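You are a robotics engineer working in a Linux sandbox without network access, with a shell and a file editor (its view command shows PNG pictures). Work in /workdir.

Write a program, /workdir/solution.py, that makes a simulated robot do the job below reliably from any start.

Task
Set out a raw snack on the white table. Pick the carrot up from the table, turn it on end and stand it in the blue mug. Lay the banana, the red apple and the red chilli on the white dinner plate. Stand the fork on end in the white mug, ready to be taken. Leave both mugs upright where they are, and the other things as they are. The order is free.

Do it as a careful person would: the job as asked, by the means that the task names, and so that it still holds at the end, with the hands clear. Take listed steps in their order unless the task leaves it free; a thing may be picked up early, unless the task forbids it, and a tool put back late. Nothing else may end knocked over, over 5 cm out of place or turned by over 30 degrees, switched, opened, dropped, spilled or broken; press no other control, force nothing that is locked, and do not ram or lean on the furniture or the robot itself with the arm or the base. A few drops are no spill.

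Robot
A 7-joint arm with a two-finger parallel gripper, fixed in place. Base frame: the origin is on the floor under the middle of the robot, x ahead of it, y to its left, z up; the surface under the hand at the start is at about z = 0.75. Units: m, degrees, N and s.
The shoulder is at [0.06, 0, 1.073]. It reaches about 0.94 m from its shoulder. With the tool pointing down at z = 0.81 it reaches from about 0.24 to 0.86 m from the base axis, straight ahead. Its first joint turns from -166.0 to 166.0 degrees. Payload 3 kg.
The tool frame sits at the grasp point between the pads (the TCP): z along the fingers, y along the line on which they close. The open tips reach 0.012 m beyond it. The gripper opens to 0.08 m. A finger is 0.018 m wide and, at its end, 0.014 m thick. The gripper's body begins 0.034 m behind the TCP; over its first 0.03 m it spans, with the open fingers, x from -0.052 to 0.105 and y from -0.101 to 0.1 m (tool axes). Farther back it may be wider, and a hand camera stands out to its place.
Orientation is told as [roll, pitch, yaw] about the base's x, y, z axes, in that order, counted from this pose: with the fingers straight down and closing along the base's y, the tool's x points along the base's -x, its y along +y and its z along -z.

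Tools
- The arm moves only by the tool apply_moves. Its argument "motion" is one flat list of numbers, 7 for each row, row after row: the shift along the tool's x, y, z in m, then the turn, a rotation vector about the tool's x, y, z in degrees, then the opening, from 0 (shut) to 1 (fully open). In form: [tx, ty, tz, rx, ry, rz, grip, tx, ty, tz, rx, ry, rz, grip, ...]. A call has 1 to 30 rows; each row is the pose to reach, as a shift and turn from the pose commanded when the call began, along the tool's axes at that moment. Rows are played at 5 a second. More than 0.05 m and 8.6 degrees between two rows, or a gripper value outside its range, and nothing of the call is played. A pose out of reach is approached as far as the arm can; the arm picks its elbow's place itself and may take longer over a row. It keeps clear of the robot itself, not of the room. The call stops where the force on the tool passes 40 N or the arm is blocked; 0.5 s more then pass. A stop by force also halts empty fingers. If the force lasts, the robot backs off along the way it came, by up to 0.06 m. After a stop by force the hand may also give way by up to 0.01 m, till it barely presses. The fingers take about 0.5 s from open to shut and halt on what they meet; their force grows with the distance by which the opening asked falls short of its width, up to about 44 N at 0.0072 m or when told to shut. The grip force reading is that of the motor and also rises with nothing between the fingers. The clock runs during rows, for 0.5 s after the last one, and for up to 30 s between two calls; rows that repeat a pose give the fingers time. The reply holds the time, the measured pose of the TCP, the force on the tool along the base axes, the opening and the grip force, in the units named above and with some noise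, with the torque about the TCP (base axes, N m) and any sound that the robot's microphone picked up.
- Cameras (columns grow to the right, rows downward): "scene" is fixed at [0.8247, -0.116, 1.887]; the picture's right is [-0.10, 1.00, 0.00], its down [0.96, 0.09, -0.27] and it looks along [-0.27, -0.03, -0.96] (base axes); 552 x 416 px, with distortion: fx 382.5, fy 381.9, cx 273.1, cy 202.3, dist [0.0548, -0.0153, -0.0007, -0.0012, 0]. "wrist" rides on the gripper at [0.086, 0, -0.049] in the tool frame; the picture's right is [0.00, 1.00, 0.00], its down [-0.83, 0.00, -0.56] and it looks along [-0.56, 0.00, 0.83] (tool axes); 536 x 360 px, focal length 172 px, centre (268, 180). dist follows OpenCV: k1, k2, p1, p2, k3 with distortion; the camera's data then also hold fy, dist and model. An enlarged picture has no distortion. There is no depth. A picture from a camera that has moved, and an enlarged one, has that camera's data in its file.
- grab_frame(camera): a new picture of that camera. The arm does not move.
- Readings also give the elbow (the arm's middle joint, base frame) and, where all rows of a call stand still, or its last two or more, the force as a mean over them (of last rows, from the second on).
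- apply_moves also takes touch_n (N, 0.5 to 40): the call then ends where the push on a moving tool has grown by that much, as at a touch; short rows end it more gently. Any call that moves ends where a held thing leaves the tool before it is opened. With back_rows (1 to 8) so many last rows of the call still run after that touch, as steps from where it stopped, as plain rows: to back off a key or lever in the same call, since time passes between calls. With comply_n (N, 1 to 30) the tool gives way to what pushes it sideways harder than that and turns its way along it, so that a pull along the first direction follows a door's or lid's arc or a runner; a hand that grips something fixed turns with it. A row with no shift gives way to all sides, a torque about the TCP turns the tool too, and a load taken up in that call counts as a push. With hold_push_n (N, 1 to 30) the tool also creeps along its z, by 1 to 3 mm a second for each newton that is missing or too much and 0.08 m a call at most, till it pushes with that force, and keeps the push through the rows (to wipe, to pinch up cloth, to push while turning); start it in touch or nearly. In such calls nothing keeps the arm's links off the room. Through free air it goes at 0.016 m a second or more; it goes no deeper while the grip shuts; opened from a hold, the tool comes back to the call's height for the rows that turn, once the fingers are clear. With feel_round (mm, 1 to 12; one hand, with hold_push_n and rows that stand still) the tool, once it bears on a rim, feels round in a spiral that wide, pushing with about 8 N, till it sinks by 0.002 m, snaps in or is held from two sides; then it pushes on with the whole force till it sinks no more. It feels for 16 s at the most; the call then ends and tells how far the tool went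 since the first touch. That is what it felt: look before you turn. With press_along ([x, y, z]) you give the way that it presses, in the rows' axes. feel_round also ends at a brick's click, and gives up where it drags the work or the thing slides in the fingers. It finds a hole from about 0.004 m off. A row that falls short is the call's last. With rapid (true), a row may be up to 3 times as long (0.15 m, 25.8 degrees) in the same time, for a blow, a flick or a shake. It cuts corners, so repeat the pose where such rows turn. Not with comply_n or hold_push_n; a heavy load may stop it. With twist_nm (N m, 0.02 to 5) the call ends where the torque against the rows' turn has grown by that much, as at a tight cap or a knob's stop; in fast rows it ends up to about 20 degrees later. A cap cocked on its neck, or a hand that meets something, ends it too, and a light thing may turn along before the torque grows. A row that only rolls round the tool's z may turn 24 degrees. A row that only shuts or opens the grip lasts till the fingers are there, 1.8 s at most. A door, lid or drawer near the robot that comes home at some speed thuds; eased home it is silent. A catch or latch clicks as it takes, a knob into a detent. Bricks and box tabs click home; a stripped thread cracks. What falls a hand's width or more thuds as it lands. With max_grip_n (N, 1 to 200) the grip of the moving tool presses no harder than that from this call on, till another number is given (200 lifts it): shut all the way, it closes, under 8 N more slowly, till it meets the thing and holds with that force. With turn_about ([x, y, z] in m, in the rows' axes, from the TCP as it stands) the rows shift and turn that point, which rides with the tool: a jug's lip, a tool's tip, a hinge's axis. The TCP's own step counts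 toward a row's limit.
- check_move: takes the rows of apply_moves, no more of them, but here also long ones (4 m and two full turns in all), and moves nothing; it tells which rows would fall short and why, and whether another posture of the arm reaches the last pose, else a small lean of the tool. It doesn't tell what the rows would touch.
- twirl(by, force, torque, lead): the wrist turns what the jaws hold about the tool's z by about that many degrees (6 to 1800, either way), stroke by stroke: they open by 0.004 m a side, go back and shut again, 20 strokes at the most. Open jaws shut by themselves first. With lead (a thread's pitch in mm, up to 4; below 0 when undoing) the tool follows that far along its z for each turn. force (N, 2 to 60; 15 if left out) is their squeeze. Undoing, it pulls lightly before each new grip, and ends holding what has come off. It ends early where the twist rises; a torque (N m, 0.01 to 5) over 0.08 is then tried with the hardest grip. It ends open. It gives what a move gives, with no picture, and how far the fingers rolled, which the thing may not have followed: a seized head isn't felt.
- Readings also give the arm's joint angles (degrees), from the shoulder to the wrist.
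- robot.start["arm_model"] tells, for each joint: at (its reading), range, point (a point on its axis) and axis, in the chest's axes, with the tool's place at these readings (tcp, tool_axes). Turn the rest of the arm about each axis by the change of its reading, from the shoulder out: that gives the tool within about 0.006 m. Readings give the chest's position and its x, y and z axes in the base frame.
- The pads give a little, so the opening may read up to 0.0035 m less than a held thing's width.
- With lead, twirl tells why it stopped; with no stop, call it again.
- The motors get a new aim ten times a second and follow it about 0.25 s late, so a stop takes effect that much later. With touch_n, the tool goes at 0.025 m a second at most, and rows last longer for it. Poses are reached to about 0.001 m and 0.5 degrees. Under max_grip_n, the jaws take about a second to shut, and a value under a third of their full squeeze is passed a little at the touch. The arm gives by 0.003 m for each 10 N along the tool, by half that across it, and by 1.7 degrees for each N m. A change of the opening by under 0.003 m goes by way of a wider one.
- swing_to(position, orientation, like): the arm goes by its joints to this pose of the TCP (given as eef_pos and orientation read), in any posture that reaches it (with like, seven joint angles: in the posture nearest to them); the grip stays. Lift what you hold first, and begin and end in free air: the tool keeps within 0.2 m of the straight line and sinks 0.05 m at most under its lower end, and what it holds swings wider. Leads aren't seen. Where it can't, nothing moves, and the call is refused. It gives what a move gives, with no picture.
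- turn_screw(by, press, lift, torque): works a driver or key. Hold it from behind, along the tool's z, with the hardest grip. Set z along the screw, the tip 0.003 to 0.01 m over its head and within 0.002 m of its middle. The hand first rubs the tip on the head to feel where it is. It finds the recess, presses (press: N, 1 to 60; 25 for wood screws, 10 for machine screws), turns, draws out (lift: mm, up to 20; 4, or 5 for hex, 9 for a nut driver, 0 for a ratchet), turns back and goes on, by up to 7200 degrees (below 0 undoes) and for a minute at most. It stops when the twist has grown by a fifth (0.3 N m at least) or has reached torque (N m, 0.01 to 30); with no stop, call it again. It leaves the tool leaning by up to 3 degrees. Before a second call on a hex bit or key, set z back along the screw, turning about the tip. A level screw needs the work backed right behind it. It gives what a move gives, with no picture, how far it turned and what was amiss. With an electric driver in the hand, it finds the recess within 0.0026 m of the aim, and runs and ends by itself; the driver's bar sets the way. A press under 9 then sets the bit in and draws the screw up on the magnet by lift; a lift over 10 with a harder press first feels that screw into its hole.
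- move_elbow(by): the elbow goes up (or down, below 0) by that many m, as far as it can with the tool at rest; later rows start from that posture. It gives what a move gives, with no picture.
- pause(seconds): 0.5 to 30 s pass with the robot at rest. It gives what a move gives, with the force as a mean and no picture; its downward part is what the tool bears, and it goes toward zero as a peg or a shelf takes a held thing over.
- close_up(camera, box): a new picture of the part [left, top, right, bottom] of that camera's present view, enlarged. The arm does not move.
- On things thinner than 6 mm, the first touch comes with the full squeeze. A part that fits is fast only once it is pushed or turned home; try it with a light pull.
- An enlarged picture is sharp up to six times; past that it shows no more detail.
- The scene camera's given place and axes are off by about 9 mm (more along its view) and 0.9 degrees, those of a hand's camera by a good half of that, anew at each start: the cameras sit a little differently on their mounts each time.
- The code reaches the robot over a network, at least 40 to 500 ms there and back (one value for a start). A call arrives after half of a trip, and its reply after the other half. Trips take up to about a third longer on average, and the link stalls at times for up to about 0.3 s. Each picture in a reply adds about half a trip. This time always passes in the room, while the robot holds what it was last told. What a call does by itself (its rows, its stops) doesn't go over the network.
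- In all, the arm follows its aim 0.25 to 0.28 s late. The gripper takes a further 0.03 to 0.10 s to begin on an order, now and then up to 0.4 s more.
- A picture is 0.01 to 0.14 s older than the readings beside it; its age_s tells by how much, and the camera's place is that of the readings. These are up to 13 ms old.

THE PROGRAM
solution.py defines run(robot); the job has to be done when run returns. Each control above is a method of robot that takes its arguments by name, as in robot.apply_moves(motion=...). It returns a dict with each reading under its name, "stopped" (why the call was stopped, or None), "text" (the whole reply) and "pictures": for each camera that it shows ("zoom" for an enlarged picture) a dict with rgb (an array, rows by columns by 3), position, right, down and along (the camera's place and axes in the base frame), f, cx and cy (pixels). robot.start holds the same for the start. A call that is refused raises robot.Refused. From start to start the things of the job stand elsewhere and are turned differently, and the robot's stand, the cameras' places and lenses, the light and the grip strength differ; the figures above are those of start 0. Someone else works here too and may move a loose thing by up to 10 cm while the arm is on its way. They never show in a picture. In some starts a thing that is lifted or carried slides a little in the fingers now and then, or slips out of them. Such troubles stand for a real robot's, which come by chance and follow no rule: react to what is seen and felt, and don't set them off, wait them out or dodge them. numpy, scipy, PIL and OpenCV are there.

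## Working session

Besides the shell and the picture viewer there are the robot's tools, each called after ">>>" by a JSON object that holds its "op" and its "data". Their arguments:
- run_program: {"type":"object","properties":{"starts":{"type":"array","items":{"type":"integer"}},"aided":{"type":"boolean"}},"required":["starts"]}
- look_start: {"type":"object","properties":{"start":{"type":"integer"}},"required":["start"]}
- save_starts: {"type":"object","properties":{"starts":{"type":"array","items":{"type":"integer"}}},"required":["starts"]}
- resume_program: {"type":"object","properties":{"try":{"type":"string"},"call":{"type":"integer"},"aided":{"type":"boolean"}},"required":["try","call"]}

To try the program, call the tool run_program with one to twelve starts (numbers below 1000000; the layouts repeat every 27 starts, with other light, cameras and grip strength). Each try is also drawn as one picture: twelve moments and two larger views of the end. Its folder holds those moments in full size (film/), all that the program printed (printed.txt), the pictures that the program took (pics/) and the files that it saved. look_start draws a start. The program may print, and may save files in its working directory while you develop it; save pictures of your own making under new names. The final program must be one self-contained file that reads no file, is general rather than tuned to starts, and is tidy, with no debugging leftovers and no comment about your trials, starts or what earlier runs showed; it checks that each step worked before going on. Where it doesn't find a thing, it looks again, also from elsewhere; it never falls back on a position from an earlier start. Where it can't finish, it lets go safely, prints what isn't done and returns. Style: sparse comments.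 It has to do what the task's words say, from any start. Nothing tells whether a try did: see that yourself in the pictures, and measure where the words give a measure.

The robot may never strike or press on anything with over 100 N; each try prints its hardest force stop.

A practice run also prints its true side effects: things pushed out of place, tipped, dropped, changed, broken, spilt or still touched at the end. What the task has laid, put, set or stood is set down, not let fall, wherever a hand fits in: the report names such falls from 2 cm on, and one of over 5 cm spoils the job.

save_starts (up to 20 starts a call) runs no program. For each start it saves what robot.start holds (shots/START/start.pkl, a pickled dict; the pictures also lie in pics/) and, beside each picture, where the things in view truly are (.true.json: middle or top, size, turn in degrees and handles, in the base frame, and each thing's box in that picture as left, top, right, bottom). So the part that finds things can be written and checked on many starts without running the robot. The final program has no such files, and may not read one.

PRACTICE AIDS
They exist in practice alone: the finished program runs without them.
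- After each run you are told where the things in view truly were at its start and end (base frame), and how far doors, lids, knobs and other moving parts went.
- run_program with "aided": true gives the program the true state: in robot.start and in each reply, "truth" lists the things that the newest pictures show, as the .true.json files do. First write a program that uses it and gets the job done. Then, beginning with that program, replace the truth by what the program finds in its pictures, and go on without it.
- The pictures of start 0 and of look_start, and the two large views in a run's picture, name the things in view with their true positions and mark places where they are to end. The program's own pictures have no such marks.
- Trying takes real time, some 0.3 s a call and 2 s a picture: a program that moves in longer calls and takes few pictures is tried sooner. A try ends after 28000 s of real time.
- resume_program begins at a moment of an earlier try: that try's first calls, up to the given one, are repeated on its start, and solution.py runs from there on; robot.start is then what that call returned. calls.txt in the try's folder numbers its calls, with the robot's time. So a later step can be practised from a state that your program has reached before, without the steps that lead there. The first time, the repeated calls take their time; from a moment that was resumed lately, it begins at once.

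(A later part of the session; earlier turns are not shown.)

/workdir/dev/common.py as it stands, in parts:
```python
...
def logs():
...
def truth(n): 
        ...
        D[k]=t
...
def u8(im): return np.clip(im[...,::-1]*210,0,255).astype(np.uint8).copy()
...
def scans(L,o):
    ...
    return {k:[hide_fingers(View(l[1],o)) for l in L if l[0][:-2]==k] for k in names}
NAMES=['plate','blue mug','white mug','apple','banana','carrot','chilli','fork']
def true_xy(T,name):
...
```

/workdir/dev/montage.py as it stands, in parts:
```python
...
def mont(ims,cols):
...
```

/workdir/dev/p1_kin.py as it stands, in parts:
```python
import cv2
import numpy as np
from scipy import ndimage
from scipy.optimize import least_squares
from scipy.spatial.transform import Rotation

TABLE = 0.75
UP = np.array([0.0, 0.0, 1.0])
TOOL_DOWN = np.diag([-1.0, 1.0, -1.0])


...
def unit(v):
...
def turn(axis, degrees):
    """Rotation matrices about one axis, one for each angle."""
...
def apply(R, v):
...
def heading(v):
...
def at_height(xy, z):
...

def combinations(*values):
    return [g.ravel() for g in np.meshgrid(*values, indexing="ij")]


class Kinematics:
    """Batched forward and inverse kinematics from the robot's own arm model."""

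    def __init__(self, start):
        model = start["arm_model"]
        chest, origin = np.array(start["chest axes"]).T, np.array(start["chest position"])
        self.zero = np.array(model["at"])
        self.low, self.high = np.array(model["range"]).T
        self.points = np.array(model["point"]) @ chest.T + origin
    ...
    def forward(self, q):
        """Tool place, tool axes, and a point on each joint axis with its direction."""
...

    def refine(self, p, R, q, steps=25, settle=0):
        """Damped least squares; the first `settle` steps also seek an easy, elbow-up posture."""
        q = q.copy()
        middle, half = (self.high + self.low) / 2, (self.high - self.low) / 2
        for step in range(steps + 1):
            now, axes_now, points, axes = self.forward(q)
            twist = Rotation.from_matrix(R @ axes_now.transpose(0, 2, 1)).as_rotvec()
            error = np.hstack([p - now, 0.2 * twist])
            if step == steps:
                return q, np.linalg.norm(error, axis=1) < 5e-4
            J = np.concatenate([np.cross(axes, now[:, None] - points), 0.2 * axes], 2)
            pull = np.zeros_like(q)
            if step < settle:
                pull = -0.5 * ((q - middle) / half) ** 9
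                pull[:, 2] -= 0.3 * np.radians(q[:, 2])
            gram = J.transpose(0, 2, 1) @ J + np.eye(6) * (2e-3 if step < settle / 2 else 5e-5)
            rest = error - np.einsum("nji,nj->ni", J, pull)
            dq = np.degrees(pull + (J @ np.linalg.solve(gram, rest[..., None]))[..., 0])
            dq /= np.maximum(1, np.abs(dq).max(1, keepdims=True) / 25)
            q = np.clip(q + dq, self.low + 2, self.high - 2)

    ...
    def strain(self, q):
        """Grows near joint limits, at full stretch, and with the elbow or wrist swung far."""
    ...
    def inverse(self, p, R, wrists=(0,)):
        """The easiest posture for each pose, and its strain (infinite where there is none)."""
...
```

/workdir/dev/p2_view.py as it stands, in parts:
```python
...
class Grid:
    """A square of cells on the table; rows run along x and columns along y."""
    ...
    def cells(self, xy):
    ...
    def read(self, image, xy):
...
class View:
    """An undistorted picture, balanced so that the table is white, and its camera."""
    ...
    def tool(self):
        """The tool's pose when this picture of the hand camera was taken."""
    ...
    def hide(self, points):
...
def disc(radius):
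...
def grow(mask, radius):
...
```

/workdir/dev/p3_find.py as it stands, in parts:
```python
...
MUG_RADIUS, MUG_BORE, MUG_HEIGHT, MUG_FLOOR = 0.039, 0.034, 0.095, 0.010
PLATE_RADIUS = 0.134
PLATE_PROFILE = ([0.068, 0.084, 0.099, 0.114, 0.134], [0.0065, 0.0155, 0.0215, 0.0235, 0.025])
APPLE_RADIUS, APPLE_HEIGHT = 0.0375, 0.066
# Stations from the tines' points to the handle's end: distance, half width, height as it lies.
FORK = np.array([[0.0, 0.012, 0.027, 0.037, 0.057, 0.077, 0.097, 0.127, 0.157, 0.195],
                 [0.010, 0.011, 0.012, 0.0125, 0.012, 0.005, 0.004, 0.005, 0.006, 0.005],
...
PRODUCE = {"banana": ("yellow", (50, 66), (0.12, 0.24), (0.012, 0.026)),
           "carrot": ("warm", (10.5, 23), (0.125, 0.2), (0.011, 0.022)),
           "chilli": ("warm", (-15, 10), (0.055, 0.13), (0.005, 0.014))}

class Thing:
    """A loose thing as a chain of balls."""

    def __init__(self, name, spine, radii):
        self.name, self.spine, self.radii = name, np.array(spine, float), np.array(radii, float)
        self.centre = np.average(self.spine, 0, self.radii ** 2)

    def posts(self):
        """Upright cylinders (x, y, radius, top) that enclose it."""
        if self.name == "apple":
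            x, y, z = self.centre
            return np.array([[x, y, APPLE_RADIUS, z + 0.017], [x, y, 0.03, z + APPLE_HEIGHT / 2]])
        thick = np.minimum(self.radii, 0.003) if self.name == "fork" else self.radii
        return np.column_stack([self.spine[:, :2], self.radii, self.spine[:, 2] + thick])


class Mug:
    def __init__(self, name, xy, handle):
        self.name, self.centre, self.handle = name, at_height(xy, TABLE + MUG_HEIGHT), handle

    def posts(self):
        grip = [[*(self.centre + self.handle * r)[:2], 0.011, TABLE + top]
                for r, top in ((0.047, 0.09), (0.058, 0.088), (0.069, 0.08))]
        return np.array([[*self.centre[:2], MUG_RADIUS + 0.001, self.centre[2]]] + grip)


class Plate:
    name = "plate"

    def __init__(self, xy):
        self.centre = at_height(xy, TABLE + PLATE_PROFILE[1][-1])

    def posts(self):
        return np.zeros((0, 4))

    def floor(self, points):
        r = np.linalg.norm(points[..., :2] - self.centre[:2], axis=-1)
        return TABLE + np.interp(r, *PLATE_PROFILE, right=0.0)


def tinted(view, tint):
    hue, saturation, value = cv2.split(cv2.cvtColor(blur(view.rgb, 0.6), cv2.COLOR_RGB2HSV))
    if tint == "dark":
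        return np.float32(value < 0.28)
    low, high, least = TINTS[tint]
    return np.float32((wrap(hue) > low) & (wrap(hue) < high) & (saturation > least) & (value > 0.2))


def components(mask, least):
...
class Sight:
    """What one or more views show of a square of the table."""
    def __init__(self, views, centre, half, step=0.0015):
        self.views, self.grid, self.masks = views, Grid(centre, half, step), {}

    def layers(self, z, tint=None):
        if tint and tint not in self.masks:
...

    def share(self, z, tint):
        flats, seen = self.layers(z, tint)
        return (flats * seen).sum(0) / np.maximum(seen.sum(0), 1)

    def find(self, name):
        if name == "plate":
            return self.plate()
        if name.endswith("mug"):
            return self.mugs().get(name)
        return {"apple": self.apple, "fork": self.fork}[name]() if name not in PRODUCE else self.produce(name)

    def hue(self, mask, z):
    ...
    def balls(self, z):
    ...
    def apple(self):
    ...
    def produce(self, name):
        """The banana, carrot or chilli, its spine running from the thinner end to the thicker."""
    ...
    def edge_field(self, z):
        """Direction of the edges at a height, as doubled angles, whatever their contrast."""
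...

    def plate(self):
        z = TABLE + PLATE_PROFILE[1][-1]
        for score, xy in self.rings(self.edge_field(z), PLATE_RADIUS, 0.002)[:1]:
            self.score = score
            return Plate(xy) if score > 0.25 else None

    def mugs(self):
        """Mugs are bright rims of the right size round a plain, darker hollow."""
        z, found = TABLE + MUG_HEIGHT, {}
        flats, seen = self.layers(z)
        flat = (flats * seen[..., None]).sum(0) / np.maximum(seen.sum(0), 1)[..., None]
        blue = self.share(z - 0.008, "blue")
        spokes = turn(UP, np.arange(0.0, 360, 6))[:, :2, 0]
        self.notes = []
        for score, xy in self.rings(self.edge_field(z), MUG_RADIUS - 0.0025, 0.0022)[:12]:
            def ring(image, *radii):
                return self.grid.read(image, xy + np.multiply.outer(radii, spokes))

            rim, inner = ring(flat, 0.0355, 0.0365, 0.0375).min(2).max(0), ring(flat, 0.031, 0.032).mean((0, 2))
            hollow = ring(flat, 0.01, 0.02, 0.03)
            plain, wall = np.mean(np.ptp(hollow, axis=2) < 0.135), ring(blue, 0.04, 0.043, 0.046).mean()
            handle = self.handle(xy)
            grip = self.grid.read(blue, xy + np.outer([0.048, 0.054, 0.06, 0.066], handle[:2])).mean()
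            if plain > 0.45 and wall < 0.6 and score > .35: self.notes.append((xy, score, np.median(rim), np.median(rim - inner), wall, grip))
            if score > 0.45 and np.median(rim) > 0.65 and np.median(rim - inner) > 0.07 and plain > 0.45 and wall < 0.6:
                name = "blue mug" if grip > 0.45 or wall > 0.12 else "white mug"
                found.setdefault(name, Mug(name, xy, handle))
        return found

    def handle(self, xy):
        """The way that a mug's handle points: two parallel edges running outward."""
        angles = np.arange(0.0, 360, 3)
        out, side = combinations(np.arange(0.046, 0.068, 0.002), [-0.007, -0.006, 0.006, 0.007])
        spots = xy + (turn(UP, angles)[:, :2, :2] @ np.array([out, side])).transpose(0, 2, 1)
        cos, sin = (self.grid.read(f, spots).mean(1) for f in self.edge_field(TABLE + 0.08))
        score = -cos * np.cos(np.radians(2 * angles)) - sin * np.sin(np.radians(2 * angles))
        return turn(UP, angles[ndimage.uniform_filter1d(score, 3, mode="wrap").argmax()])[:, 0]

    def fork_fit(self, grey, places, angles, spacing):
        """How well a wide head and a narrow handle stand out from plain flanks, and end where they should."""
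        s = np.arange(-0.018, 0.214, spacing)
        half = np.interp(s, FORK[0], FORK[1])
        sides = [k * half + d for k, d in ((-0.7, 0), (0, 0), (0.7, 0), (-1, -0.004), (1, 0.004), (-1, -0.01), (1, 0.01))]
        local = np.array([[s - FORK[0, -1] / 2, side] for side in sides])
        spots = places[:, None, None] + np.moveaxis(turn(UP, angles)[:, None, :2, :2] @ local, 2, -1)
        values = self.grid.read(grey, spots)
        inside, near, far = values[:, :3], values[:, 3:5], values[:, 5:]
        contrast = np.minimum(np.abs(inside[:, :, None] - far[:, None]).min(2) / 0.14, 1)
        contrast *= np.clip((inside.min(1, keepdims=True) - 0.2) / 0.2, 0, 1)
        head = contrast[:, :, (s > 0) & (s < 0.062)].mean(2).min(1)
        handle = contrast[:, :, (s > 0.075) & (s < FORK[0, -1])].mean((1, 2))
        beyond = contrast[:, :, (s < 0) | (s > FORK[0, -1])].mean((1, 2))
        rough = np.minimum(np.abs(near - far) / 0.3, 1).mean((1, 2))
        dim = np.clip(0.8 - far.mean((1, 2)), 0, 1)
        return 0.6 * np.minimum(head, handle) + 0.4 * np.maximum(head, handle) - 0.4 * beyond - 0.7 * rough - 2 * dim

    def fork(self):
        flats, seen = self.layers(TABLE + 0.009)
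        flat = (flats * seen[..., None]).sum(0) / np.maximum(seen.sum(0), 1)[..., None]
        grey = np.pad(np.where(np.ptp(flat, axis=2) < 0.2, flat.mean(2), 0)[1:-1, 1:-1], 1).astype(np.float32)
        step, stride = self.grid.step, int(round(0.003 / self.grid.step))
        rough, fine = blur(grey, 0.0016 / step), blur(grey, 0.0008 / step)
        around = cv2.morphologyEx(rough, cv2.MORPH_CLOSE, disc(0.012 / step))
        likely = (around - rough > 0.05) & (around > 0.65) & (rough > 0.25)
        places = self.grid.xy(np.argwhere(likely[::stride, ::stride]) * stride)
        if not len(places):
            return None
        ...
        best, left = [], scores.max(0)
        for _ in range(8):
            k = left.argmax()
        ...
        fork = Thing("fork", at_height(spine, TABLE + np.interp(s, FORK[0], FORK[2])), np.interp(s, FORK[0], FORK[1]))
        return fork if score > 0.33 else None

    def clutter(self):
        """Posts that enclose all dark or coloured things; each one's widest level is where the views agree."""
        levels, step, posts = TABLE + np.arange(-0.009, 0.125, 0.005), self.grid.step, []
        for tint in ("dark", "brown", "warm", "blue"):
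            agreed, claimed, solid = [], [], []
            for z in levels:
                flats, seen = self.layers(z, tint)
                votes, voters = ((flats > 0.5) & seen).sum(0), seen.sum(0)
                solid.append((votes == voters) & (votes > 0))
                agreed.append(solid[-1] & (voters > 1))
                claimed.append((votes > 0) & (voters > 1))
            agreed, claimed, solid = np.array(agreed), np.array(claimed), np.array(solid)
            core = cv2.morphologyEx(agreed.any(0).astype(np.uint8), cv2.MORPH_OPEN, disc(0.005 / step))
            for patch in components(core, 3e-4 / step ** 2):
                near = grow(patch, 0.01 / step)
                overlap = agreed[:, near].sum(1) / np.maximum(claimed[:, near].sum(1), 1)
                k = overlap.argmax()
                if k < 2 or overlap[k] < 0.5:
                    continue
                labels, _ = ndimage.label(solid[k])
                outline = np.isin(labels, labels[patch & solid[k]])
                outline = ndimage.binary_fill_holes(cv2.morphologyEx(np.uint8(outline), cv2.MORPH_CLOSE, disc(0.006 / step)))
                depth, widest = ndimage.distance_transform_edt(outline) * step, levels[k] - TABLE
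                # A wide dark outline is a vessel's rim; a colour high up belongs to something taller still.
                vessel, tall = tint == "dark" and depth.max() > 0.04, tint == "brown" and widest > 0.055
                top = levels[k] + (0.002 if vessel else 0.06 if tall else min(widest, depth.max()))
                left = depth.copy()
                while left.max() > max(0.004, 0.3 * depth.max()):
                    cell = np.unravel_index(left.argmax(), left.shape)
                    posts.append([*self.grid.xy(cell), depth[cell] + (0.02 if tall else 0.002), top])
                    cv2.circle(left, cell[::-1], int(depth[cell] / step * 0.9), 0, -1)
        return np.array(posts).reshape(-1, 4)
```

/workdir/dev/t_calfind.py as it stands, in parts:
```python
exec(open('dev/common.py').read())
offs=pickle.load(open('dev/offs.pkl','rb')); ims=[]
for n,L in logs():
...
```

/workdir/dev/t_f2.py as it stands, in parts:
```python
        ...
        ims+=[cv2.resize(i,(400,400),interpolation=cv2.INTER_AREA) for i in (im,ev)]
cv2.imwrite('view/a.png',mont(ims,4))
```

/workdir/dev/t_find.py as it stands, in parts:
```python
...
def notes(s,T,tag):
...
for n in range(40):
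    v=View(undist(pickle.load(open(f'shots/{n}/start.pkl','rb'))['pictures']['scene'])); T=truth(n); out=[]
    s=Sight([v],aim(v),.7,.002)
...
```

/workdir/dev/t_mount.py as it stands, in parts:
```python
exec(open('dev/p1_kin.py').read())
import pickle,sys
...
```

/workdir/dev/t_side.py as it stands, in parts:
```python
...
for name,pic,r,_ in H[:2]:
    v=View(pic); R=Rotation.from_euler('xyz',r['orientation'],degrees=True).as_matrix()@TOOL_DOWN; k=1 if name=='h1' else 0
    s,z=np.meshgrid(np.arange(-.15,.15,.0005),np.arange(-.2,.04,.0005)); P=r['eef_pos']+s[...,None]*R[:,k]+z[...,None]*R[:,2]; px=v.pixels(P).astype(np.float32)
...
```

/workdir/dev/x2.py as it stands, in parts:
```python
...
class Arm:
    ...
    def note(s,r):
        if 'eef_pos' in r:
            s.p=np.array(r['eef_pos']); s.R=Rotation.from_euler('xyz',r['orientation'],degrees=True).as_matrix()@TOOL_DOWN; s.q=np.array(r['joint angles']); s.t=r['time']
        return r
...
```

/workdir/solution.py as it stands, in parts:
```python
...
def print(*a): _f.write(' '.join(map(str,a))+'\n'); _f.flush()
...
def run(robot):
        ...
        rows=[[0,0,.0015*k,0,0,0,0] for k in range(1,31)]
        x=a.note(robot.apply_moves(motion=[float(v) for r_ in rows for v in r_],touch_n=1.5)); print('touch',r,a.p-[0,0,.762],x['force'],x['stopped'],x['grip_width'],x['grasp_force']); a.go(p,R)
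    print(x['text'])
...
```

```bash
cd /workdir; cp dev/p3_find.py dev/old_p3.txt; python3 - <<'E'
s=open('dev/p3_find.py').read()
a=s.index('class Thing:'); b=s.index('def tinted(')
s=s[:a]+'''class Thing:
    """A loose thing as a chain of balls."""

    def __init__(self, name, spine, radii):
        self.name, self.spine, self.radii = name, np.array(spine, float), np.array(radii, float)
        self.centre = np.average(self.spine, 0, self.radii ** 2)
        self.along = np.linalg.norm(self.spine - self.spine[0], axis=1)
        self.thickness = np.minimum(self.radii, 0.002) if name == "fork" else self.radii

    def posts(self):
        """Upright, rounded cylinders that enclose it: x, y, core radius, core top, rounding."""
        return np.column_stack([self.spine[:, :2], self.radii - self.thickness, self.spine[:, 2], self.thickness])

    def shifted(self, shift):
        return Thing(self.name, self.spine + shift, self.radii)

    def reversed(self):
        return Thing(self.name, self.spine[::-1], self.radii[::-1])


class Mug:
    def __init__(self, name, xy, handle):
        self.name, self.centre, self.handle = name, at_height(xy, TABLE + MUG_HEIGHT), handle

    def posts(self):
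        grip = [[*(self.centre + self.handle * r)[:2], 0.006, TABLE + top, 0.005]
                for r, top in ((0.047, 0.085), (0.058, 0.083), (0.069, 0.075))]
        return np.array([[*self.centre[:2], MUG_RADIUS, self.centre[2], 0.001]] + grip)


class Plate:
    name = "plate"

    def __init__(self, xy):
        self.centre = at_height(xy, TABLE + PLATE_PROFILE[1][-1])

    def posts(self):
        return np.zeros((0, 5))

    def floor(self, points):
        """Height of the plate, or of the table beside it, under these points."""
        return TABLE + np.interp(apart(points, self.centre), *PLATE_PROFILE, right=0.0)


'''+s[b:]
a=s.index('    def plate(self):'); b=s.index('    def fork_fit(')
s=s[:a]+'''    def plate(self):
        rings = self.rings(self.edge_field(TABLE + PLATE_PROFILE[1][-1]), PLATE_RADIUS, 0.002)
        return Plate(rings[0][1]) if rings and rings[0][0] > 0.25 else None

    def around(self, image, xy, *radii):
        return self.grid.read(image, xy + np.multiply.outer(radii, turn(UP, np.arange(0.0, 360, 6))[:, :2, 0]))

    def hollows(self, radius, z):
        """Middles of bright rims of this size that run round a plain, darker hollow."""
        flat = self.merged(z)
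        for score, xy in self.rings(self.edge_field(z), radius, 0.0022)[:12]:
            rim = self.around(flat, xy, radius - 0.001, radius, radius + 0.001).min(2).max(0)
            inner = self.around(flat, xy, radius - 0.0055, radius - 0.0045).mean((0, 2))
            plain = np.mean(np.ptp(self.around(flat, xy, 0.01, 0.02, 0.03), axis=2) < 0.135)
            if score > 0.45 and np.median(rim) > 0.62 and np.median(rim - inner) > 0.05 and plain > 0.45:
                yield xy

    def mug(self, name):
        z = TABLE + MUG_HEIGHT
        blue = self.share(z - 0.008, "blue")
        for xy in self.hollows(MUG_RADIUS - 0.0025, z):
            handle, evidence = self.handle(xy)
            wall = self.around(blue, xy, 0.04, 0.043, 0.046).mean()
            grip = self.grid.read(blue, xy + np.outer([0.048, 0.054, 0.06, 0.066], handle[:2])).mean()
            self.notes.append((xy, evidence, wall, grip))
            if wall < 0.6 and name == ("blue mug" if grip > 0.45 or wall > 0.12 else "white mug"):
                return Mug(name, xy, handle)
        return None

    def handle(self, xy):
        """The way that a mug's handle points, and how clearly: two parallel edges running outward."""
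        angles = np.arange(0.0, 360, 3)
        out, side = combinations(np.arange(0.046, 0.068, 0.002), [-0.007, -0.006, 0.006, 0.007])
        spots = xy + (turn(UP, angles)[:, :2, :2] @ np.array([out, side])).transpose(0, 2, 1)
        cos, sin = (self.grid.read(f, spots).mean(1) for f in self.edge_field(TABLE + 0.08))
        score = -cos * np.cos(np.radians(2 * angles)) - sin * np.sin(np.radians(2 * angles))
        score = ndimage.uniform_filter1d(score, 3, mode="wrap")
        return turn(UP, angles[score.argmax()])[:, 0], score.max()

'''+s[b:]
a=s.index('    def clutter(self):')
s=s[:a]+'''    def clutter(self):
        """Posts for the bowl, the paper cup and whatever is coloured."""
        posts = [[*xy, CUP[0] + 0.002, TABLE + CUP[1], 0.003] for xy in self.hollows(CUP[0], TABLE + CUP[1])]
        dark = self.share(TABLE + BOWL[1], "dark")
        for score, xy in self.rings(self.edge_field(TABLE + BOWL[1] - 0.002), BOWL[0], 0.002)[:1]:
            if score > 0.3 and self.around(dark, xy, 0.06, 0.07, 0.08).mean() > 0.5:
                posts.append([*xy, BOWL[0] - 0.002, TABLE + BOWL[1] - 0.002, 0.003])
        for tint in ("brown", "warm", "blue"):
            posts += self.lumps(tint)
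        return np.array(posts).reshape(-1, 5)

    def lumps(self, tint):
        """Posts for patches of a tint; each one is widest at the level where the views agree on its outline."""
        levels, step, posts = np.arange(0.002, 0.06, 0.003), self.grid.step, []
        layers = [self.layers(TABLE + z, tint) for z in levels]
        votes = np.array([((flats > 0.5) & seen).sum(0) for flats, seen in layers])
        voters = np.array([seen.sum(0) for _, seen in layers])
        solid, claimed = (votes == voters) & (votes > 0), (votes > 0) & (voters > 1)
        core = cv2.morphologyEx(np.uint8((solid & claimed).any(0)), cv2.MORPH_OPEN, disc(0.005 / step))
        for patch in components(core, 3e-4 / step ** 2):
            near = grow(patch, 0.01 / step)
            k = np.argmax((solid & claimed)[:, near].sum(1) / np.maximum(claimed[:, near].sum(1), 1))
            labels, _ = ndimage.label(solid[k])
            outline = ndimage.binary_fill_holes(grow(np.isin(labels, labels[patch & solid[k]]), 0.003 / step))
            depth = ndimage.distance_transform_edt(outline) * step
            dome, left = min(levels[k] + 0.005, depth.max()), depth.copy()
            while left.max() > max(0.004, 0.5 * depth.max()):
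                cell = np.unravel_index(left.argmax(), left.shape)
                rounding = min(dome, depth[cell])
                posts.append([*self.grid.xy(cell), depth[cell] - rounding, TABLE + levels[k] + 0.003, rounding])
                cv2.circle(left, cell[::-1], int(depth[cell] / step * 0.7), 0, -1)
        return posts
'''
s=s.replace('''        self.views, self.grid, self.masks = views, Grid(centre, half, step), {}
''','''        self.views, self.grid, self.masks = views, Grid(centre, half, step), {}
        self.notes = []
''')
s=s.replace('''    def share(self, z, tint):
        flats, seen = self.layers(z, tint)
        return (flats * seen).sum(0) / np.maximum(seen.sum(0), 1)
''','''    def share(self, z, tint):
        flats, seen = self.layers(z, tint)
        return (flats * seen).sum(0) / np.maximum(seen.sum(0), 1)

    def merged(self, z):
        flats, seen = self.layers(z)
        return (flats * seen[..., None]).sum(0) / np.maximum(seen.sum(0), 1)[..., None]
''')
s=s.replace('''        if name == "plate":
            return self.plate()
        if name.endswith("mug"):
            return self.mugs().get(name)
        return {"apple": self.apple, "fork": self.fork}[name]() if name not in PRODUCE else self.produce(name)
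''','''        if name in PRODUCE:
            return self.produce(name)
        if name.endswith("mug"):
            return self.mug(name)
        return {"plate": self.plate, "apple": self.apple, "fork": self.fork}[name]()
''')
s=s.replace('''        flats, seen = self.layers(TABLE + 0.009)
        flat = (flats * seen[..., None]).sum(0) / np.maximum(seen.sum(0), 1)[..., None]
''','''        flat = self.merged(TABLE + 0.009)
''')
s=s.replace("return fork if score > 0.33 else None","return fork if score > 0.5 else None")
s=s.replace("np.float32(value < 0.28)","np.float32(value < 0.45)")
s=s.replace("APPLE_RADIUS, APPLE_HEIGHT = 0.0375, 0.066\n","APPLE_RADIUS, APPLE_HEIGHT = 0.0375, 0.066\nBOWL, CUP = (0.0855, 0.07), (0.04, 0.105)  # rim radius and height\n")
open('dev/p3_find.py','w').write(s)
s=open('dev/p1_kin.py').read()
s=s.replace('''def combinations(''','''def apart(a, b):
    """Level distance."""
    return np.linalg.norm(np.asarray(a)[..., :2] - np.asarray(b)[..., :2], axis=-1)


def combinations(''')
s=s.replace("UP = np.array([0.0, 0.0, 1.0])","X, Y, UP = np.eye(3)")
s=s.replace("import cv2\n","from types import SimpleNamespace\n\nimport cv2\n").replace("import Rotation","import Rotation, Slerp")
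open('dev/p1_kin.py','w').write(s)
E
cat > dev/t_clut.py <<'E'
exec(open('dev/common.py').read())
offs=pickle.load(open('dev/offs.pkl','rb')); ims=[]
def draw(s,posts,z=TABLE+.04):
    im=u8(s.merged(z)); last=None
    for x,y,a,h,b in posts:
        c=s.grid.cells([x,y])[::-1].astype(int); cv2.circle(im,tuple(map(int,c)),int((a+b)/s.grid.step),(255,0,255),1)
        if h!=last: cv2.putText(im,f'{(h+b-TABLE)*1000:.0f}',tuple(map(int,c)),0,.45,(0,160,0),2)
        last=h
    return im
for n,L in logs():
    S=scans(L,offs[n]); T=truth(n); keys=list(S)
    for name,k in zip(['carrot','blue mug','banana','plate','apple','chilli','fork','white mug'],keys):
        if name in('carrot','blue mug','fork'): continue
        t0=time.time(); s=Sight(S[k],true_xy(T,name)[0],.27)
        s.mug('x'); print(n,name,[(min((round(float(apart(x[0],true_xy(T,m)[0])),2),m[0]) for m in('blue mug','white mug')),*np.round(x[1:],2).tolist()) for x in s.notes])
        if n in map(int,sys.argv[1:]) and name!='white mug': ims.append(draw(s,s.clutter()))
cv2.imwrite('view/a.png',mont(ims,4))
E
python3 dev/t_clut.py 5 11 14 | grep -v '\[\]'
```

```text
0 banana [((0.0, 'b'), 0.03, 0.26, 0.25)]
0 white mug [((0.0, 'w'), 0.34, 0.0, 0.0)]
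5 banana [((0.0, 'b'), 0.54, 0.25, 1.0)]
5 apple [((0.0, 'w'), 0.22, 0.0, 0.0)]
5 white mug [((0.0, 'w'), 0.44, 0.0, 0.0)]
10 banana [((0.0, 'b'), 0.14, 0.29, 0.0)]
10 apple [((0.0, 'w'), 0.18, 0.0, 0.0), ((0.0, 'b'), 0.17, 0.32, 0.75)]
10 white mug [((0.0, 'w'), 0.46, 0.0, 0.0)]
11 banana [((0.0, 'b'), 0.29, 0.31, 0.58)]
11 white mug [((0.0, 'w'), 0.34, 0.0, 0.0), ((0.0, 'b'), 0.59, 0.29, 1.0)]
12 chilli [((0.0, 'b'), 0.34, 0.29, 0.17)]
12 white mug [((0.0, 'w'), 0.42, 0.0, 0.0)]
14 white mug [((0.0, 'w'), 0.39, 0.0, 0.0)]
2 banana [((0.0, 'b'), 0.29, 0.27, 0.64)]
2 white mug [((0.0, 'w'), 0.4, 0.0, 0.0), ((0.0, 'b'), 0.65, 0.24, 0.91)]
20 banana [((0.0, 'b'), 0.05, 0.29, 0.21)]
20 white mug [((0.0, 'w'), 0.35, 0.0, 0.0)]
23 chilli [((0.0, 'b'), 0.05, 0.33, 0.0)]
23 white mug [((0.0, 'w'), 0.29, 0.0, 0.0)]
25 white mug [((0.0, 'w'), 0.35, 0.0, 0.0)]
```

View /workdir/view/a.png

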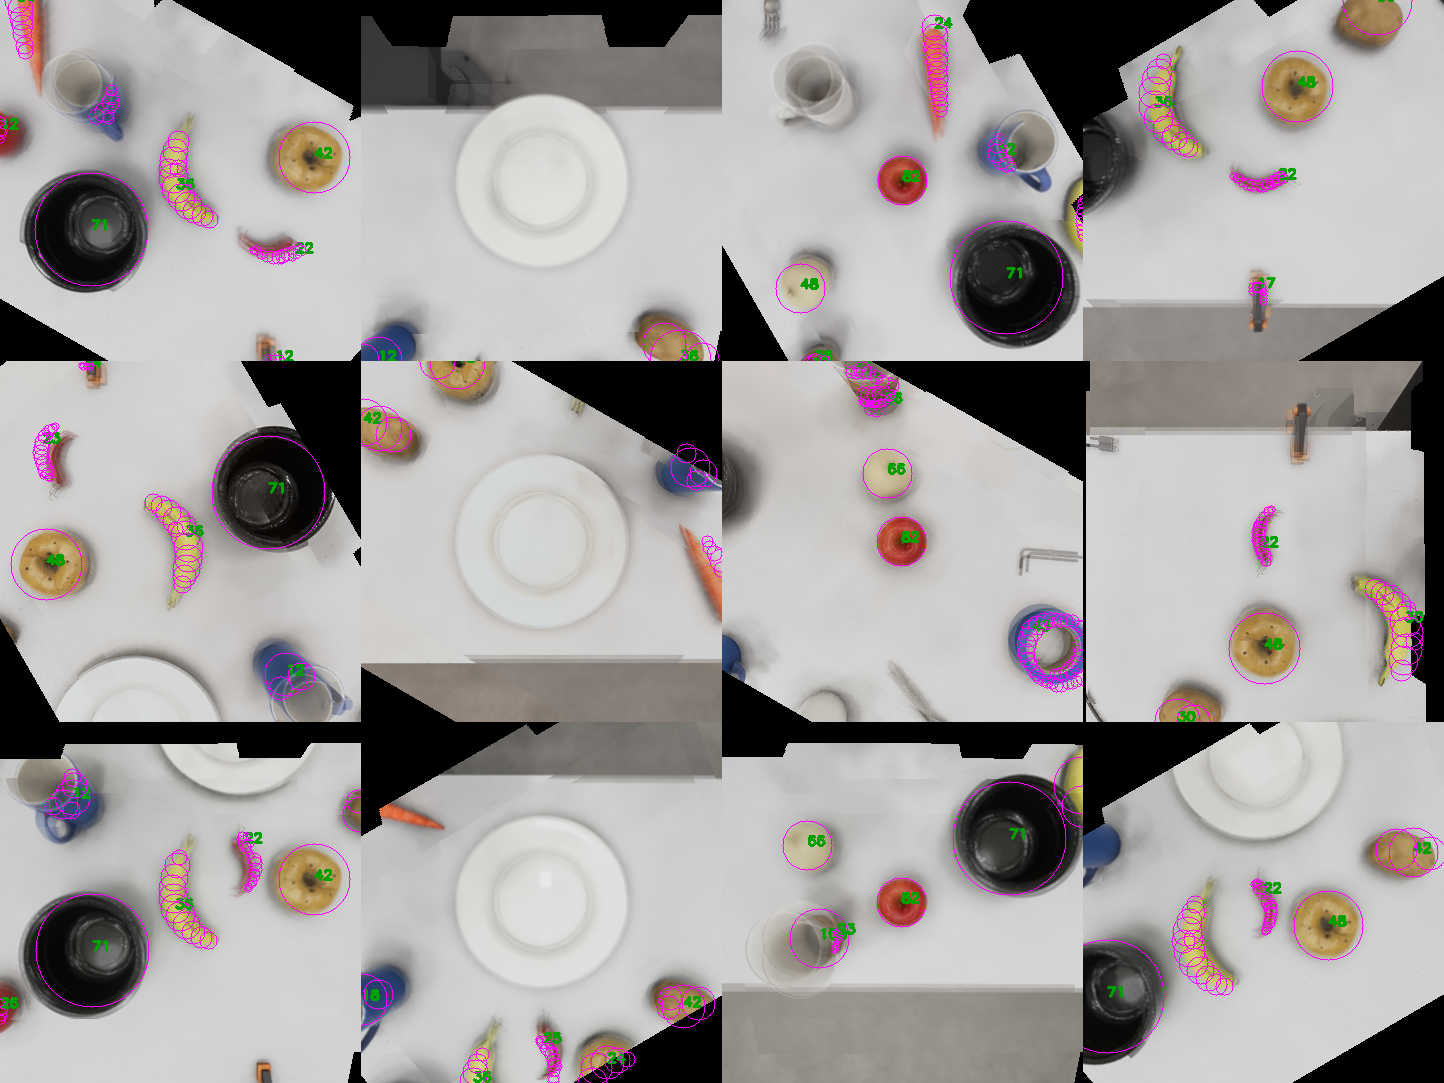

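```bash
cd /workdir; cat > dev/p4_arm.py <<'E'


# ---------------------------------------------------------------- the arm

FULL_OPENING = 0.08
FINGER = np.array([[x, y, z] for x in (-0.009, 0.009)
                   for y, z in ((0, 0.012), (0.014, 0.012), (0, -0.006), (0.018, -0.008), (0.025, -0.028))])
# Balls (x, y, z, radius) that fill out the palm, its block, the camera and the last link.
BODY = np.array([[x, y, -0.042, 0.008] for x in (-0.011, 0.011) for y in np.linspace(-0.093, 0.093, 13)]
                + [[0, y, -0.078, 0.029] for y in np.linspace(-0.072, 0.072, 7)]
                + [[-0.044, y, z, 0.008] for y in (-0.008, 0.008) for z in (-0.048, -0.072)]
                + [[0.089, 0, -0.06, 0.021], [0.065, 0, -0.075, 0.012], [0.045, 0, -0.085, 0.012]]
                + [[0, 0, -0.15, 0.05], [0, -0.065, -0.13, 0.025], [0, 0.065, -0.13, 0.025]])
NO_LOAD = np.zeros((0, 4))


class Trouble(Exception):
    """A step did not go as it should."""


def fingers(opening):
    """Corners of both fingers in the tool frame, as balls of no size, for one opening or for many."""
    one = FINGER + np.multiply.outer(opening, Y / 2)[..., None, :]
    both = np.concatenate([one, one * [1, -1, 1]], -2)
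    return np.concatenate([both, np.zeros(both.shape[:-1] + (1,))], -1)


def placed(balls, p, R):
    """Balls of the tool frame in the base frame, for each pose."""
    centres = p[..., None, :] + balls[..., :3] @ np.swapaxes(R, -1, -2)
    return np.concatenate([centres, np.broadcast_to(balls[..., 3:], centres.shape[:-1] + (1,))], -1)


def undersides(balls):
    return balls[..., 2] - balls[..., 3]


def angle_between(R, S):
    return np.degrees(Rotation.from_matrix(np.swapaxes(R, -1, -2) @ S).magnitude())


def resample(p, R, pace):
    """Evenly paced rows along a chain of poses, the last one repeated."""
    steps = np.maximum(np.linalg.norm(np.diff(p, axis=0), axis=1) / pace, angle_between(R[:-1], R[1:]) / 6)
    done = np.concatenate([[0], np.cumsum(steps + 1e-6)])
    rows = np.append(np.linspace(0, done[-1], int(done[-1]) + 2)[1:], done[-1])
    return np.column_stack([np.interp(rows, done, c) for c in p.T]), Slerp(done, Rotation.from_matrix(R))(rows).as_matrix()


class Arm:
    """Motion in the base frame; `ceiling` tells how high each ball has to stay on the way."""

    def __init__(self, robot, ceiling):
        self.robot, self.ceiling, self.model = robot, ceiling, Kinematics(robot.start)
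        self.opening, self.load, self.camera_offset = FULL_OPENING, NO_LOAD, np.zeros(6)
        self.note(robot.start)

    def note(self, reply, aim=None):
        self.p, self.q = np.array(reply["eef_pos"]), np.array(reply["joint angles"])
        self.R = Rotation.from_euler("xyz", reply["orientation"], degrees=True).as_matrix() @ TOOL_DOWN
        self.width, self.stopped = reply["grip_width"], reply.get("stopped")
        arrived = (aim is not None and not self.stopped
                   and np.linalg.norm(aim[0] - self.p) < 0.004 and angle_between(aim[1], self.R) < 2)
        self.aim = aim if arrived else (self.p, self.R)
        return arrived

    def play(self, p, R, **options):
        p0, R0 = self.aim
        rows = np.column_stack([(p - p0) @ R0, Rotation.from_matrix(R0.T @ R).as_rotvec(degrees=True),
                                np.full(len(p), self.opening / FULL_OPENING)])
        return self.note(self.robot.apply_moves(motion=rows.ravel().tolist(), **options), (p[-1], R[-1]))

    def follow(self, p, R, pace=0.04, **options):
        """Go through a chain of poses at `pace` metres a row; tells whether the last was reached."""
        p, R = resample(np.vstack([self.aim[0], p]), np.concatenate([[self.aim[1]], R]), pace)
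        for part in np.array_split(np.arange(len(p)), 1 + len(p) // 25):
            arrived = self.play(p[part], R[part], **options)
            if self.stopped:
                break
        return arrived

    def line(self, p, pace=0.04, **options):
        return self.follow(p, self.aim[1][None], pace, **options)

    def grip(self, opening, **options):
        self.opening, aim = min(opening, FULL_OPENING), self.aim
        self.play(aim[0][None], aim[1][None], **options)
        self.aim = aim

    def holding(self):
        return len(self.load) > 0 and self.width > 0.0012

    def outline(self, p, R):
        return placed(np.vstack([fingers(self.opening), BODY, self.load]), p, R)

    def route(self, p, R, q):
        """Poses along the joints' way to a posture, raised over whatever lies beneath."""
        joints = np.linspace(self.q, q, 4 + int(np.abs(q - self.q).max() / 3))
        ps, Rs = self.model.forward(joints)[:2]
        balls = np.concatenate([self.outline(ps, Rs), self.model.links(joints)], 1)
        z = ps[:, 2] + (self.ceiling(balls) - undersides(balls)).max(1)
        z = np.maximum(z, np.linspace(self.p[2], p[2], len(z)))
        ps[:, 2] = np.minimum(np.maximum.accumulate(z), np.maximum.accumulate(z[::-1])[::-1])
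        return np.vstack([ps, p]), np.concatenate([Rs, [R]])

    def can_follow(self, p, R, most_strain):
        q, ok = self.q[None], True
        for pose in zip(p, R):
            q, ok = self.model.refine(pose[0][None], pose[1][None], q, steps=4)
            if not ok[0]:
                return False
        return self.model.strain(q)[0] < most_strain

    def overhead(self, p, R, q):
        """A pose above the given one that is high enough to swing from."""
        reach = np.linalg.norm(self.load[:, :3], axis=1).max(initial=0)
        z = max(p[2], self.ceiling(np.array([[*p, 2.0]]))[0] + 0.07 + reach)
        pulls = np.array([0, 0.04, -0.04, 0.08, -0.08, 0.12, 0.18])
        ps = at_height(p, z) + np.outer(pulls, unit(at_height(self.model.shoulder - p, 0)))
        qs, ok = self.model.refine(ps, np.tile(R, (len(ps), 1, 1)), np.tile(q, (len(ps), 1)))
        k = np.argmin(np.where(ok, self.model.strain(qs), 99) + 20 * np.abs(pulls))
        return ps[k], R, qs[k]

    def glide(self, p, R, q):
        if np.linalg.norm(p - self.aim[0]) < 0.001 and angle_between(R, self.aim[1]) < 0.5:
            return True
        return self.follow(*self.route(p, R, q), pace=0.03 if len(self.load) else 0.045)

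    def swing(self, p, R, q):
        orientation = Rotation.from_matrix(R @ TOOL_DOWN).as_euler("xyz", degrees=True)
        try:
            return self.note(self.robot.swing_to(position=p.tolist(), orientation=orientation.tolist(), like=q.tolist()), (p, R))
        except self.robot.Refused:
            return self.glide(p, R, q)

    def travel(self, p, R, q):
        """Go to a pose in free air: a load by a low and even path, else by a swing overhead."""
        loaded = len(self.load) > 0
        if loaded and self.can_follow(*self.route(p, R, q), self.model.strain(q[None])[0] + 1.5) and self.glide(p, R, q):
            return
        for move, pose in ((self.glide, self.overhead(*self.aim, self.q)), (self.swing, self.overhead(p, R, q)),
                           (self.glide, (p, R, q))):
            if loaded and not self.holding():
                raise Trouble("it slipped out of the fingers")
            arrived = move(*pose)
        if not arrived:
            raise Trouble("the arm did not get there")

    def look(self, box=None):
        """A view from the hand camera, without what the hand and its load hide."""
        reply = self.robot.close_up(camera="wrist", box=box) if box else self.robot.grab_frame(camera="wrist")
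        view = View(reply["pictures"]["zoom" if box else "wrist"], self.camera_offset)
        p, R = view.tool()
        for side in (-1, 1):
            ys = side * (self.width / 2 + np.array([-0.004, 0.028]))
            view.hide(p + np.array(combinations([-0.012, 0.012], ys, [0.015, -0.036])).T @ R.T)
        view.hide(p + np.array(combinations([-0.02, 0.022], [-0.104, 0.104], [-0.03, -0.05])).T @ R.T)
        for *centre, radius in placed(self.load, p, R):
            view.hide(centre + (radius + 0.006) * SPHERE)
        return view
E
python3 - <<'E'
s=open('/workdir/dev/p1_kin.py').read()
s=s.replace('''    def refine(self''','''    def links(self, q):
        """Balls round the elbow, the forearm and the wrist."""
        points = self.forward(q)[2]
        elbow, wrist = points[:, 3], points[:, 5]
        centres = np.stack([elbow, (elbow + wrist) / 2, 0.25 * elbow + 0.75 * wrist, wrist, points[:, 6]], 1)
        return np.concatenate([centres, np.tile([[0.09], [0.08], [0.09], [0.085], [0.065]], (len(q), 1, 1))], 2)

    def stretch(self, p, R):
        """Least distance from the shoulder to the wrist, as a share of the arm's length."""
        upper, fore, offset = np.linalg.norm(np.diff(self.points[[0, 3, 5, 6]], axis=0), axis=1)
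        back = (self.tcp - self.points[6]) @ self.tool[:, 2]
        span = p - back * R[:, :, 2] - self.shoulder
        along = np.sum(span * R[:, :, 2], 1)
        return np.hypot(np.linalg.norm(span - along[:, None] * R[:, :, 2], axis=1) - offset, along) / (upper + fore)

    def refine(self''')
s=s.replace("TOOL_DOWN = np.diag([-1.0, 1.0, -1.0])\n","TOOL_DOWN = np.diag([-1.0, 1.0, -1.0])\n")
s=s.replace('''class Kinematics:''','''SPHERE = unit(np.array(combinations(*[[-1.0, -0.4, 0.4, 1.0]] * 3)).T)


class Kinematics:''')
open('/workdir/dev/p1_kin.py','w').write(s)
import pickle,numpy as np
exec(s)
k=Kinematics(pickle.load(open('/workdir/shots/0/start.pkl','rb')))
print(k.points.round(3),np.linalg.norm(np.diff(k.points,axis=0),axis=1).round(3),k.low,k.high,(k.tcp-k.points[6])@k.tool)
print(k.stretch(np.array([[.86,0,.765]]),TOOL_DOWN[None]))
E
```

```text
[[ 0.06   0.     1.073]
 [ 0.06   0.     1.073]
 [-0.096 -0.008  1.348]
 [-0.048 -0.07   1.373]
 [ 0.246 -0.316  1.288]
 [ 0.246 -0.316  1.288]
 [ 0.318 -0.366  1.181]] [0.    0.316 0.082 0.393 0.    0.139] [-164.  -99. -164.    6. -164.  -33. -209.] [164.  99. 164. 174. 164. 179. 119.] [1.0000000e-05 7.0000000e-05 1.0000003e-01]
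[0.96374538]
```

```bash
cd /workdir; python3 - <<'E'
s=open('/workdir/dev/p1_kin.py').read()
a=s.index('    def links(self'); b=s.index('    def refine(self')
s=s[:a]+'''    def links(self, q):
        """Balls round the elbow, the forearm and the wrist."""
        points = self.forward(q)[2]
        centres = points[:, 3:4] + np.array([[0], [0.4], [0.7], [1]]) * (points[:, 5:6] - points[:, 3:4])
        return np.concatenate([centres, np.full((len(q), 4, 1), 0.085)], 2)

    def stretch(self, p, R):
        """Least distance from the shoulder to the wrist, as a share of the arm's length."""
        length = np.linalg.norm(np.diff(self.points[[0, 3, 5]], axis=0), axis=1).sum()
        hand = (self.tcp - self.points[5]) @ self.tool
        span = apply(np.swapaxes(R, 1, 2), p - self.shoulder)
        return np.hypot(np.hypot(span[:, 0], span[:, 1]) - np.hypot(*hand[:2]), span[:, 2] - hand[2]) / length

'''+s[b:]
open('/workdir/dev/p1_kin.py','w').write(s)
import pickle,numpy as np
exec(s)
k=Kinematics(pickle.load(open('/workdir/shots/0/start.pkl','rb')))
P=np.array([[x,0,.765] for x in (.7,.8,.83,.84,.85,.855,.86)]); R=np.tile(TOOL_DOWN,(len(P),1,1))
q,c=k.inverse(P,R); print(k.stretch(P,R).round(3),q[:,3].round(),c.round(2))
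s=open('/workdir/dev/p4_arm.py').read()
s=s.replace("[[0, 0, -0.15, 0.05], [0, -0.065","[[0, 0, -0.15, 0.05], [0, 0, -0.22, 0.06], [0, -0.065")
open('/workdir/dev/p4_arm.py','w').write(s)
E
cat > dev/p5_plan.py <<'E'


# ---------------------------------------------------------------- planning

HOVER = 0.11  # the hand comes straight down, and goes straight up, by this much


class Options(SimpleNamespace):
    """Arrays with one row for each option."""

    def __getitem__(self, rows):
        return Options(**{key: value[rows] for key, value in vars(self).items()})

    def best(self, count, groups=None):
        """The cheapest options, of each group if groups are given."""
        order = np.argsort(self.cost)
        order = order[np.isfinite(self.cost[order])]
        groups = np.zeros(len(self.cost)) if groups is None else groups
        return self[np.array([k for g in np.unique(groups) for k in order[groups[order] == g][:count]], int)]


def clearance(balls, posts):
    """The least gap between each set of balls and the posts."""
    x, y, z, radius = np.ascontiguousarray(np.moveaxis(balls, -1, 0), np.float32)
    gap = np.ones(x.shape, np.float32)
    for px, py, core, top, rounding in np.float32(posts):
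        out, up = np.sqrt((x - px) ** 2 + (y - py) ** 2) - core, z - top
        outside = np.sqrt(np.maximum(out, 0) ** 2 + np.maximum(up, 0) ** 2)
        gap = np.minimum(gap, outside + np.minimum(np.maximum(out, up), 0) - rounding)
    return (gap - radius).min(-1)


def tightness(gap, wanted, least):
    """The cost of a gap: none from `wanted` on, steep under `least`."""
    return 3 * np.clip(1 - gap / wanted, 0, 1) ** 2 + np.maximum(least - gap, 0) / 0.0004


class Planner:
    """Chooses a grasp together with the way to set the thing down."""

    def __init__(self, model, floor, failures):
        self.model, self.floor, self.failures = model, floor, failures

    def weigh(self, options, posts):
        """Add the cost of coming near things, of stretching, and of repeating what failed."""
        stretch = self.model.stretch(options.p, options.R)
        options.cost = options.cost + np.where(stretch < 0.997, (np.maximum(stretch - 0.94, 0) / 0.04) ** 2, np.inf)
        options = options.best(6000)
        body = placed(BODY, options.p, options.R)
        hand = np.concatenate([placed(fingers(options.opening), options.p, options.R), body], 1)
        posts = posts[apart(posts[:, None], options.p[None, ::20]).min(1, initial=9) < 0.2 + posts[:, 2]]
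        options.cost += tightness((undersides(body) - self.floor(body)).min(1), 0.012, 0.004)
        options.cost += tightness(clearance(hand, posts), 0.018, 0.003)
        for p, R in self.failures:
            options.cost += 4 * np.exp(-(apart(options.p, p) / 0.03) ** 2 - (angle_between(options.R, R) / 25) ** 2)
        return options

    def pose_arm(self, options, posts, wrists=(0,)):
        """Add the posture above each pose, and the strain there and at the pose itself."""
        q, strain = self.model.inverse(options.p, options.R, wrists)
        options.q, ok = self.model.refine(options.p + HOVER * UP, options.R, q, steps=10)
        options.cost = options.cost + np.where(ok, (strain + self.model.strain(options.q)) / 2, np.inf)
        options.cost += tightness(clearance(self.model.links(q), posts), 0.03, 0.005)
        return options

    def apple_grasps(self, apple):
        yaw, pitch = combinations(np.arange(0.0, 360, 7.5), np.arange(-40.0, 41, 10))
        R = turn(UP, yaw) @ TOOL_DOWN @ turn(Y, pitch)
        return Options(p=apple.centre - 0.005 * R[:, :, 2], R=R, squared=R, cost=(pitch / 30) ** 2,
                       opening=np.full(len(R), FULL_OPENING), width=np.full(len(R), 2 * APPLE_RADIUS),
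                       group=pitch + 1000 * (yaw // 120))

    def rod_grasps(self, thing, upright):
        """Grasps across a long thing; `squared` is how the hand will sit on it once the jaws have turned it."""
        length = thing.along[-1]
        if upright:
            stations, ideal = np.arange(0.115, length - 0.02, 0.008), 0.68 * length + 0.005
            skews, rolls = [0.0], [-10.0, -5, 0, 5, 10]
        else:
            ideal = np.average(thing.along, weights=thing.radii ** 2)
            stations = np.linspace(0.2, 0.85, 8) * length
            skews = [-15.0, 0, 15] if thing.name == "banana" else [-45.0, -30, -15, 0, 15, 30, 45]
            rolls = [-20.0, -10, 0, 10, 20]
        s, flip, skew, pitch, roll, margin, back = combinations(
            stations, [0.0, 180], skews, np.arange(-42.0, 43, 7), rolls, [0.011, 0.006], [-0.002, 0.003])

        def spine_at(s):
            return np.column_stack([np.interp(s, thing.along, c) for c in thing.spine.T])

        middle, width = spine_at(s), 2 * np.interp(s, thing.along, thing.radii)
        squared = turn(UP, heading(spine_at(s + 0.015) - spine_at(s - 0.015)) + flip) @ TOOL_DOWN @ turn(Y, pitch) @ turn(X, roll)
        R = turn(UP, skew) @ squared
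        opening = (width + 0.018 * np.abs(np.sin(np.radians(skew)))) / np.cos(np.radians(skew)) + 2 * margin
        tips = placed(fingers(opening), middle, R)
        back = np.maximum(back, (self.floor(tips) + 0.002 - tips[..., 2]).max(1) / -R[:, 2, 2])
        bite = 0.012 - back + 0.005 * np.abs(np.tan(np.radians(pitch)))
        cost = (((s - ideal) / 0.025) ** 2 + (skew / 20) ** 2 + (roll / 12) ** 2 + (0 if upright else (pitch / 25) ** 2)
                + (0.011 - margin) * 150 + (back - back.min()) * 30 + tightness(bite, 0.009, 0.003))
        return Options(p=middle - back[:, None] * R[:, :, 2], R=R, squared=squared, cost=cost,
                       opening=opening, width=width, group=pitch + 1000 * flip)

    def grasps(self, thing, upright, posts):
        options = self.apple_grasps(thing) if thing.name == "apple" else self.rod_grasps(thing, upright)
        options = self.weigh(options, posts)
        if thing.name != "apple":
            hand = [placed(balls, options.p, options.R) for balls in (fingers(options.opening), BODY)]
            options.cost += tightness(clearance(np.concatenate(hand, 1), thing.posts()), 0.004, 0.002)
        options = self.pose_arm(options.best(16, options.group), posts)
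        return options.best(2, options.group)

    def spots_on_plate(self, thing, plate, posts, spare_middle):
        """Turns and places for a thing's centre on the plate, clear of the others and of the apple's place."""
        out, bearing, yaw = combinations(np.arange(0, 0.075, 0.007), np.arange(0.0, 360, 15), np.arange(0.0, 360, 15))
        R = turn(UP, yaw)
        p = at_height(plate.centre + out[:, None] * turn(UP, bearing)[:, :, 0], 0)
        balls = placed(np.column_stack([thing.spine - thing.centre, thing.radii]), p, R)
        p[:, 2] = (plate.floor(balls) - undersides(balls)).max(1)
        balls[..., 2] += p[:, 2:]
        reach = apart(balls, plate.centre)
        cost = tightness(PLATE_RADIUS - (reach + thing.radii).max(1), 0.04, 0.015)
        cost += np.average(reach ** 2, 1, thing.radii ** 2) / (0.04 if spare_middle else 0.02) ** 2
        cost += tightness(clearance(balls, posts), 0.05 if spare_middle else 0.012, 0.003)
        if spare_middle:
            cost += tightness((reach - thing.radii).min(1) - APPLE_RADIUS, 0.008, 0.0)
        spots = Options(p=p, R=R, cost=cost)
        return spots.best(2, yaw) if spare_middle else spots[(out > 0) | (bearing == 0)].best(3, yaw[(out > 0) | (bearing == 0)])

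    def spots_in_mug(self, thing, mug):
        """Turns and places for a thing's centre that stand it on its first end, leaning away from the hand."""
        depth = MUG_HEIGHT - MUG_FLOOR
        k = np.argmin(np.abs(thing.along - depth))
        axis = unit(thing.spine[k] - thing.spine[0])
        side = unit(np.cross(UP, axis))
        bearing, lean = combinations(np.arange(0.0, 360, 15), [10.0, 16, 22])
        R = turn(UP, bearing) @ turn(Y, lean - 90) @ np.array([axis, side, np.cross(axis, side)])
        offset = MUG_BORE - 0.004 - thing.thickness[k] - depth * np.tan(np.radians(lean))
        foot = at_height(mug.centre + offset[:, None] * turn(UP, bearing)[:, :, 0], TABLE + MUG_FLOOR + thing.thickness[0])
        room = MUG_BORE - np.abs(offset) - thing.radii[:4].max()
        return Options(p=foot + R @ (thing.centre - thing.spine[0]), R=R, cost=(lean / 20) ** 2 + tightness(room, 0.01, 0.003))

    def pair(self, thing, grasps, spots, posts, q_now=None):
        """The cheapest pairing of a grasp with a spot: the grasp and the hand's pose at the spot; None if there is none."""
        g, m = combinations(np.arange(len(grasps.cost)), np.arange(len(spots.cost)))
        options = Options(p=spots.p[m] + apply(spots.R[m], grasps.p[g] - thing.centre), R=spots.R[m] @ grasps.squared[g],
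                          cost=grasps.cost[g] + spots.cost[m], grasp=g, spot=m,
                          opening=np.minimum(grasps.width[g] + 0.014, FULL_OPENING))
        options, chosen = self.weigh(options, posts).best(1500), None
        for first in range(0, len(options.cost), 300):
            batch = options[first:first + 300]
            if chosen is not None and chosen.cost < batch.cost[0] + 0.7:
                break
            batch = self.pose_arm(batch, posts, (0, 70, -70) if spots.R[0, 2, 2] < 0.9 else (0,))
            batch.cost += np.abs(batch.q - grasps.q[batch.grasp]).max(1) / 120
            k = batch.cost.argmin()
            if batch.cost[k] < (np.inf if chosen is None else chosen.cost):
                chosen = batch[k]
        return chosen
E
```

```text
[0.78  0.917 0.958 0.972 0.986 0.993 1.   ] [105.  74.  60.  54.  46.  41.  30.] [0.   0.   0.   0.   0.04 0.22 1.04]
```

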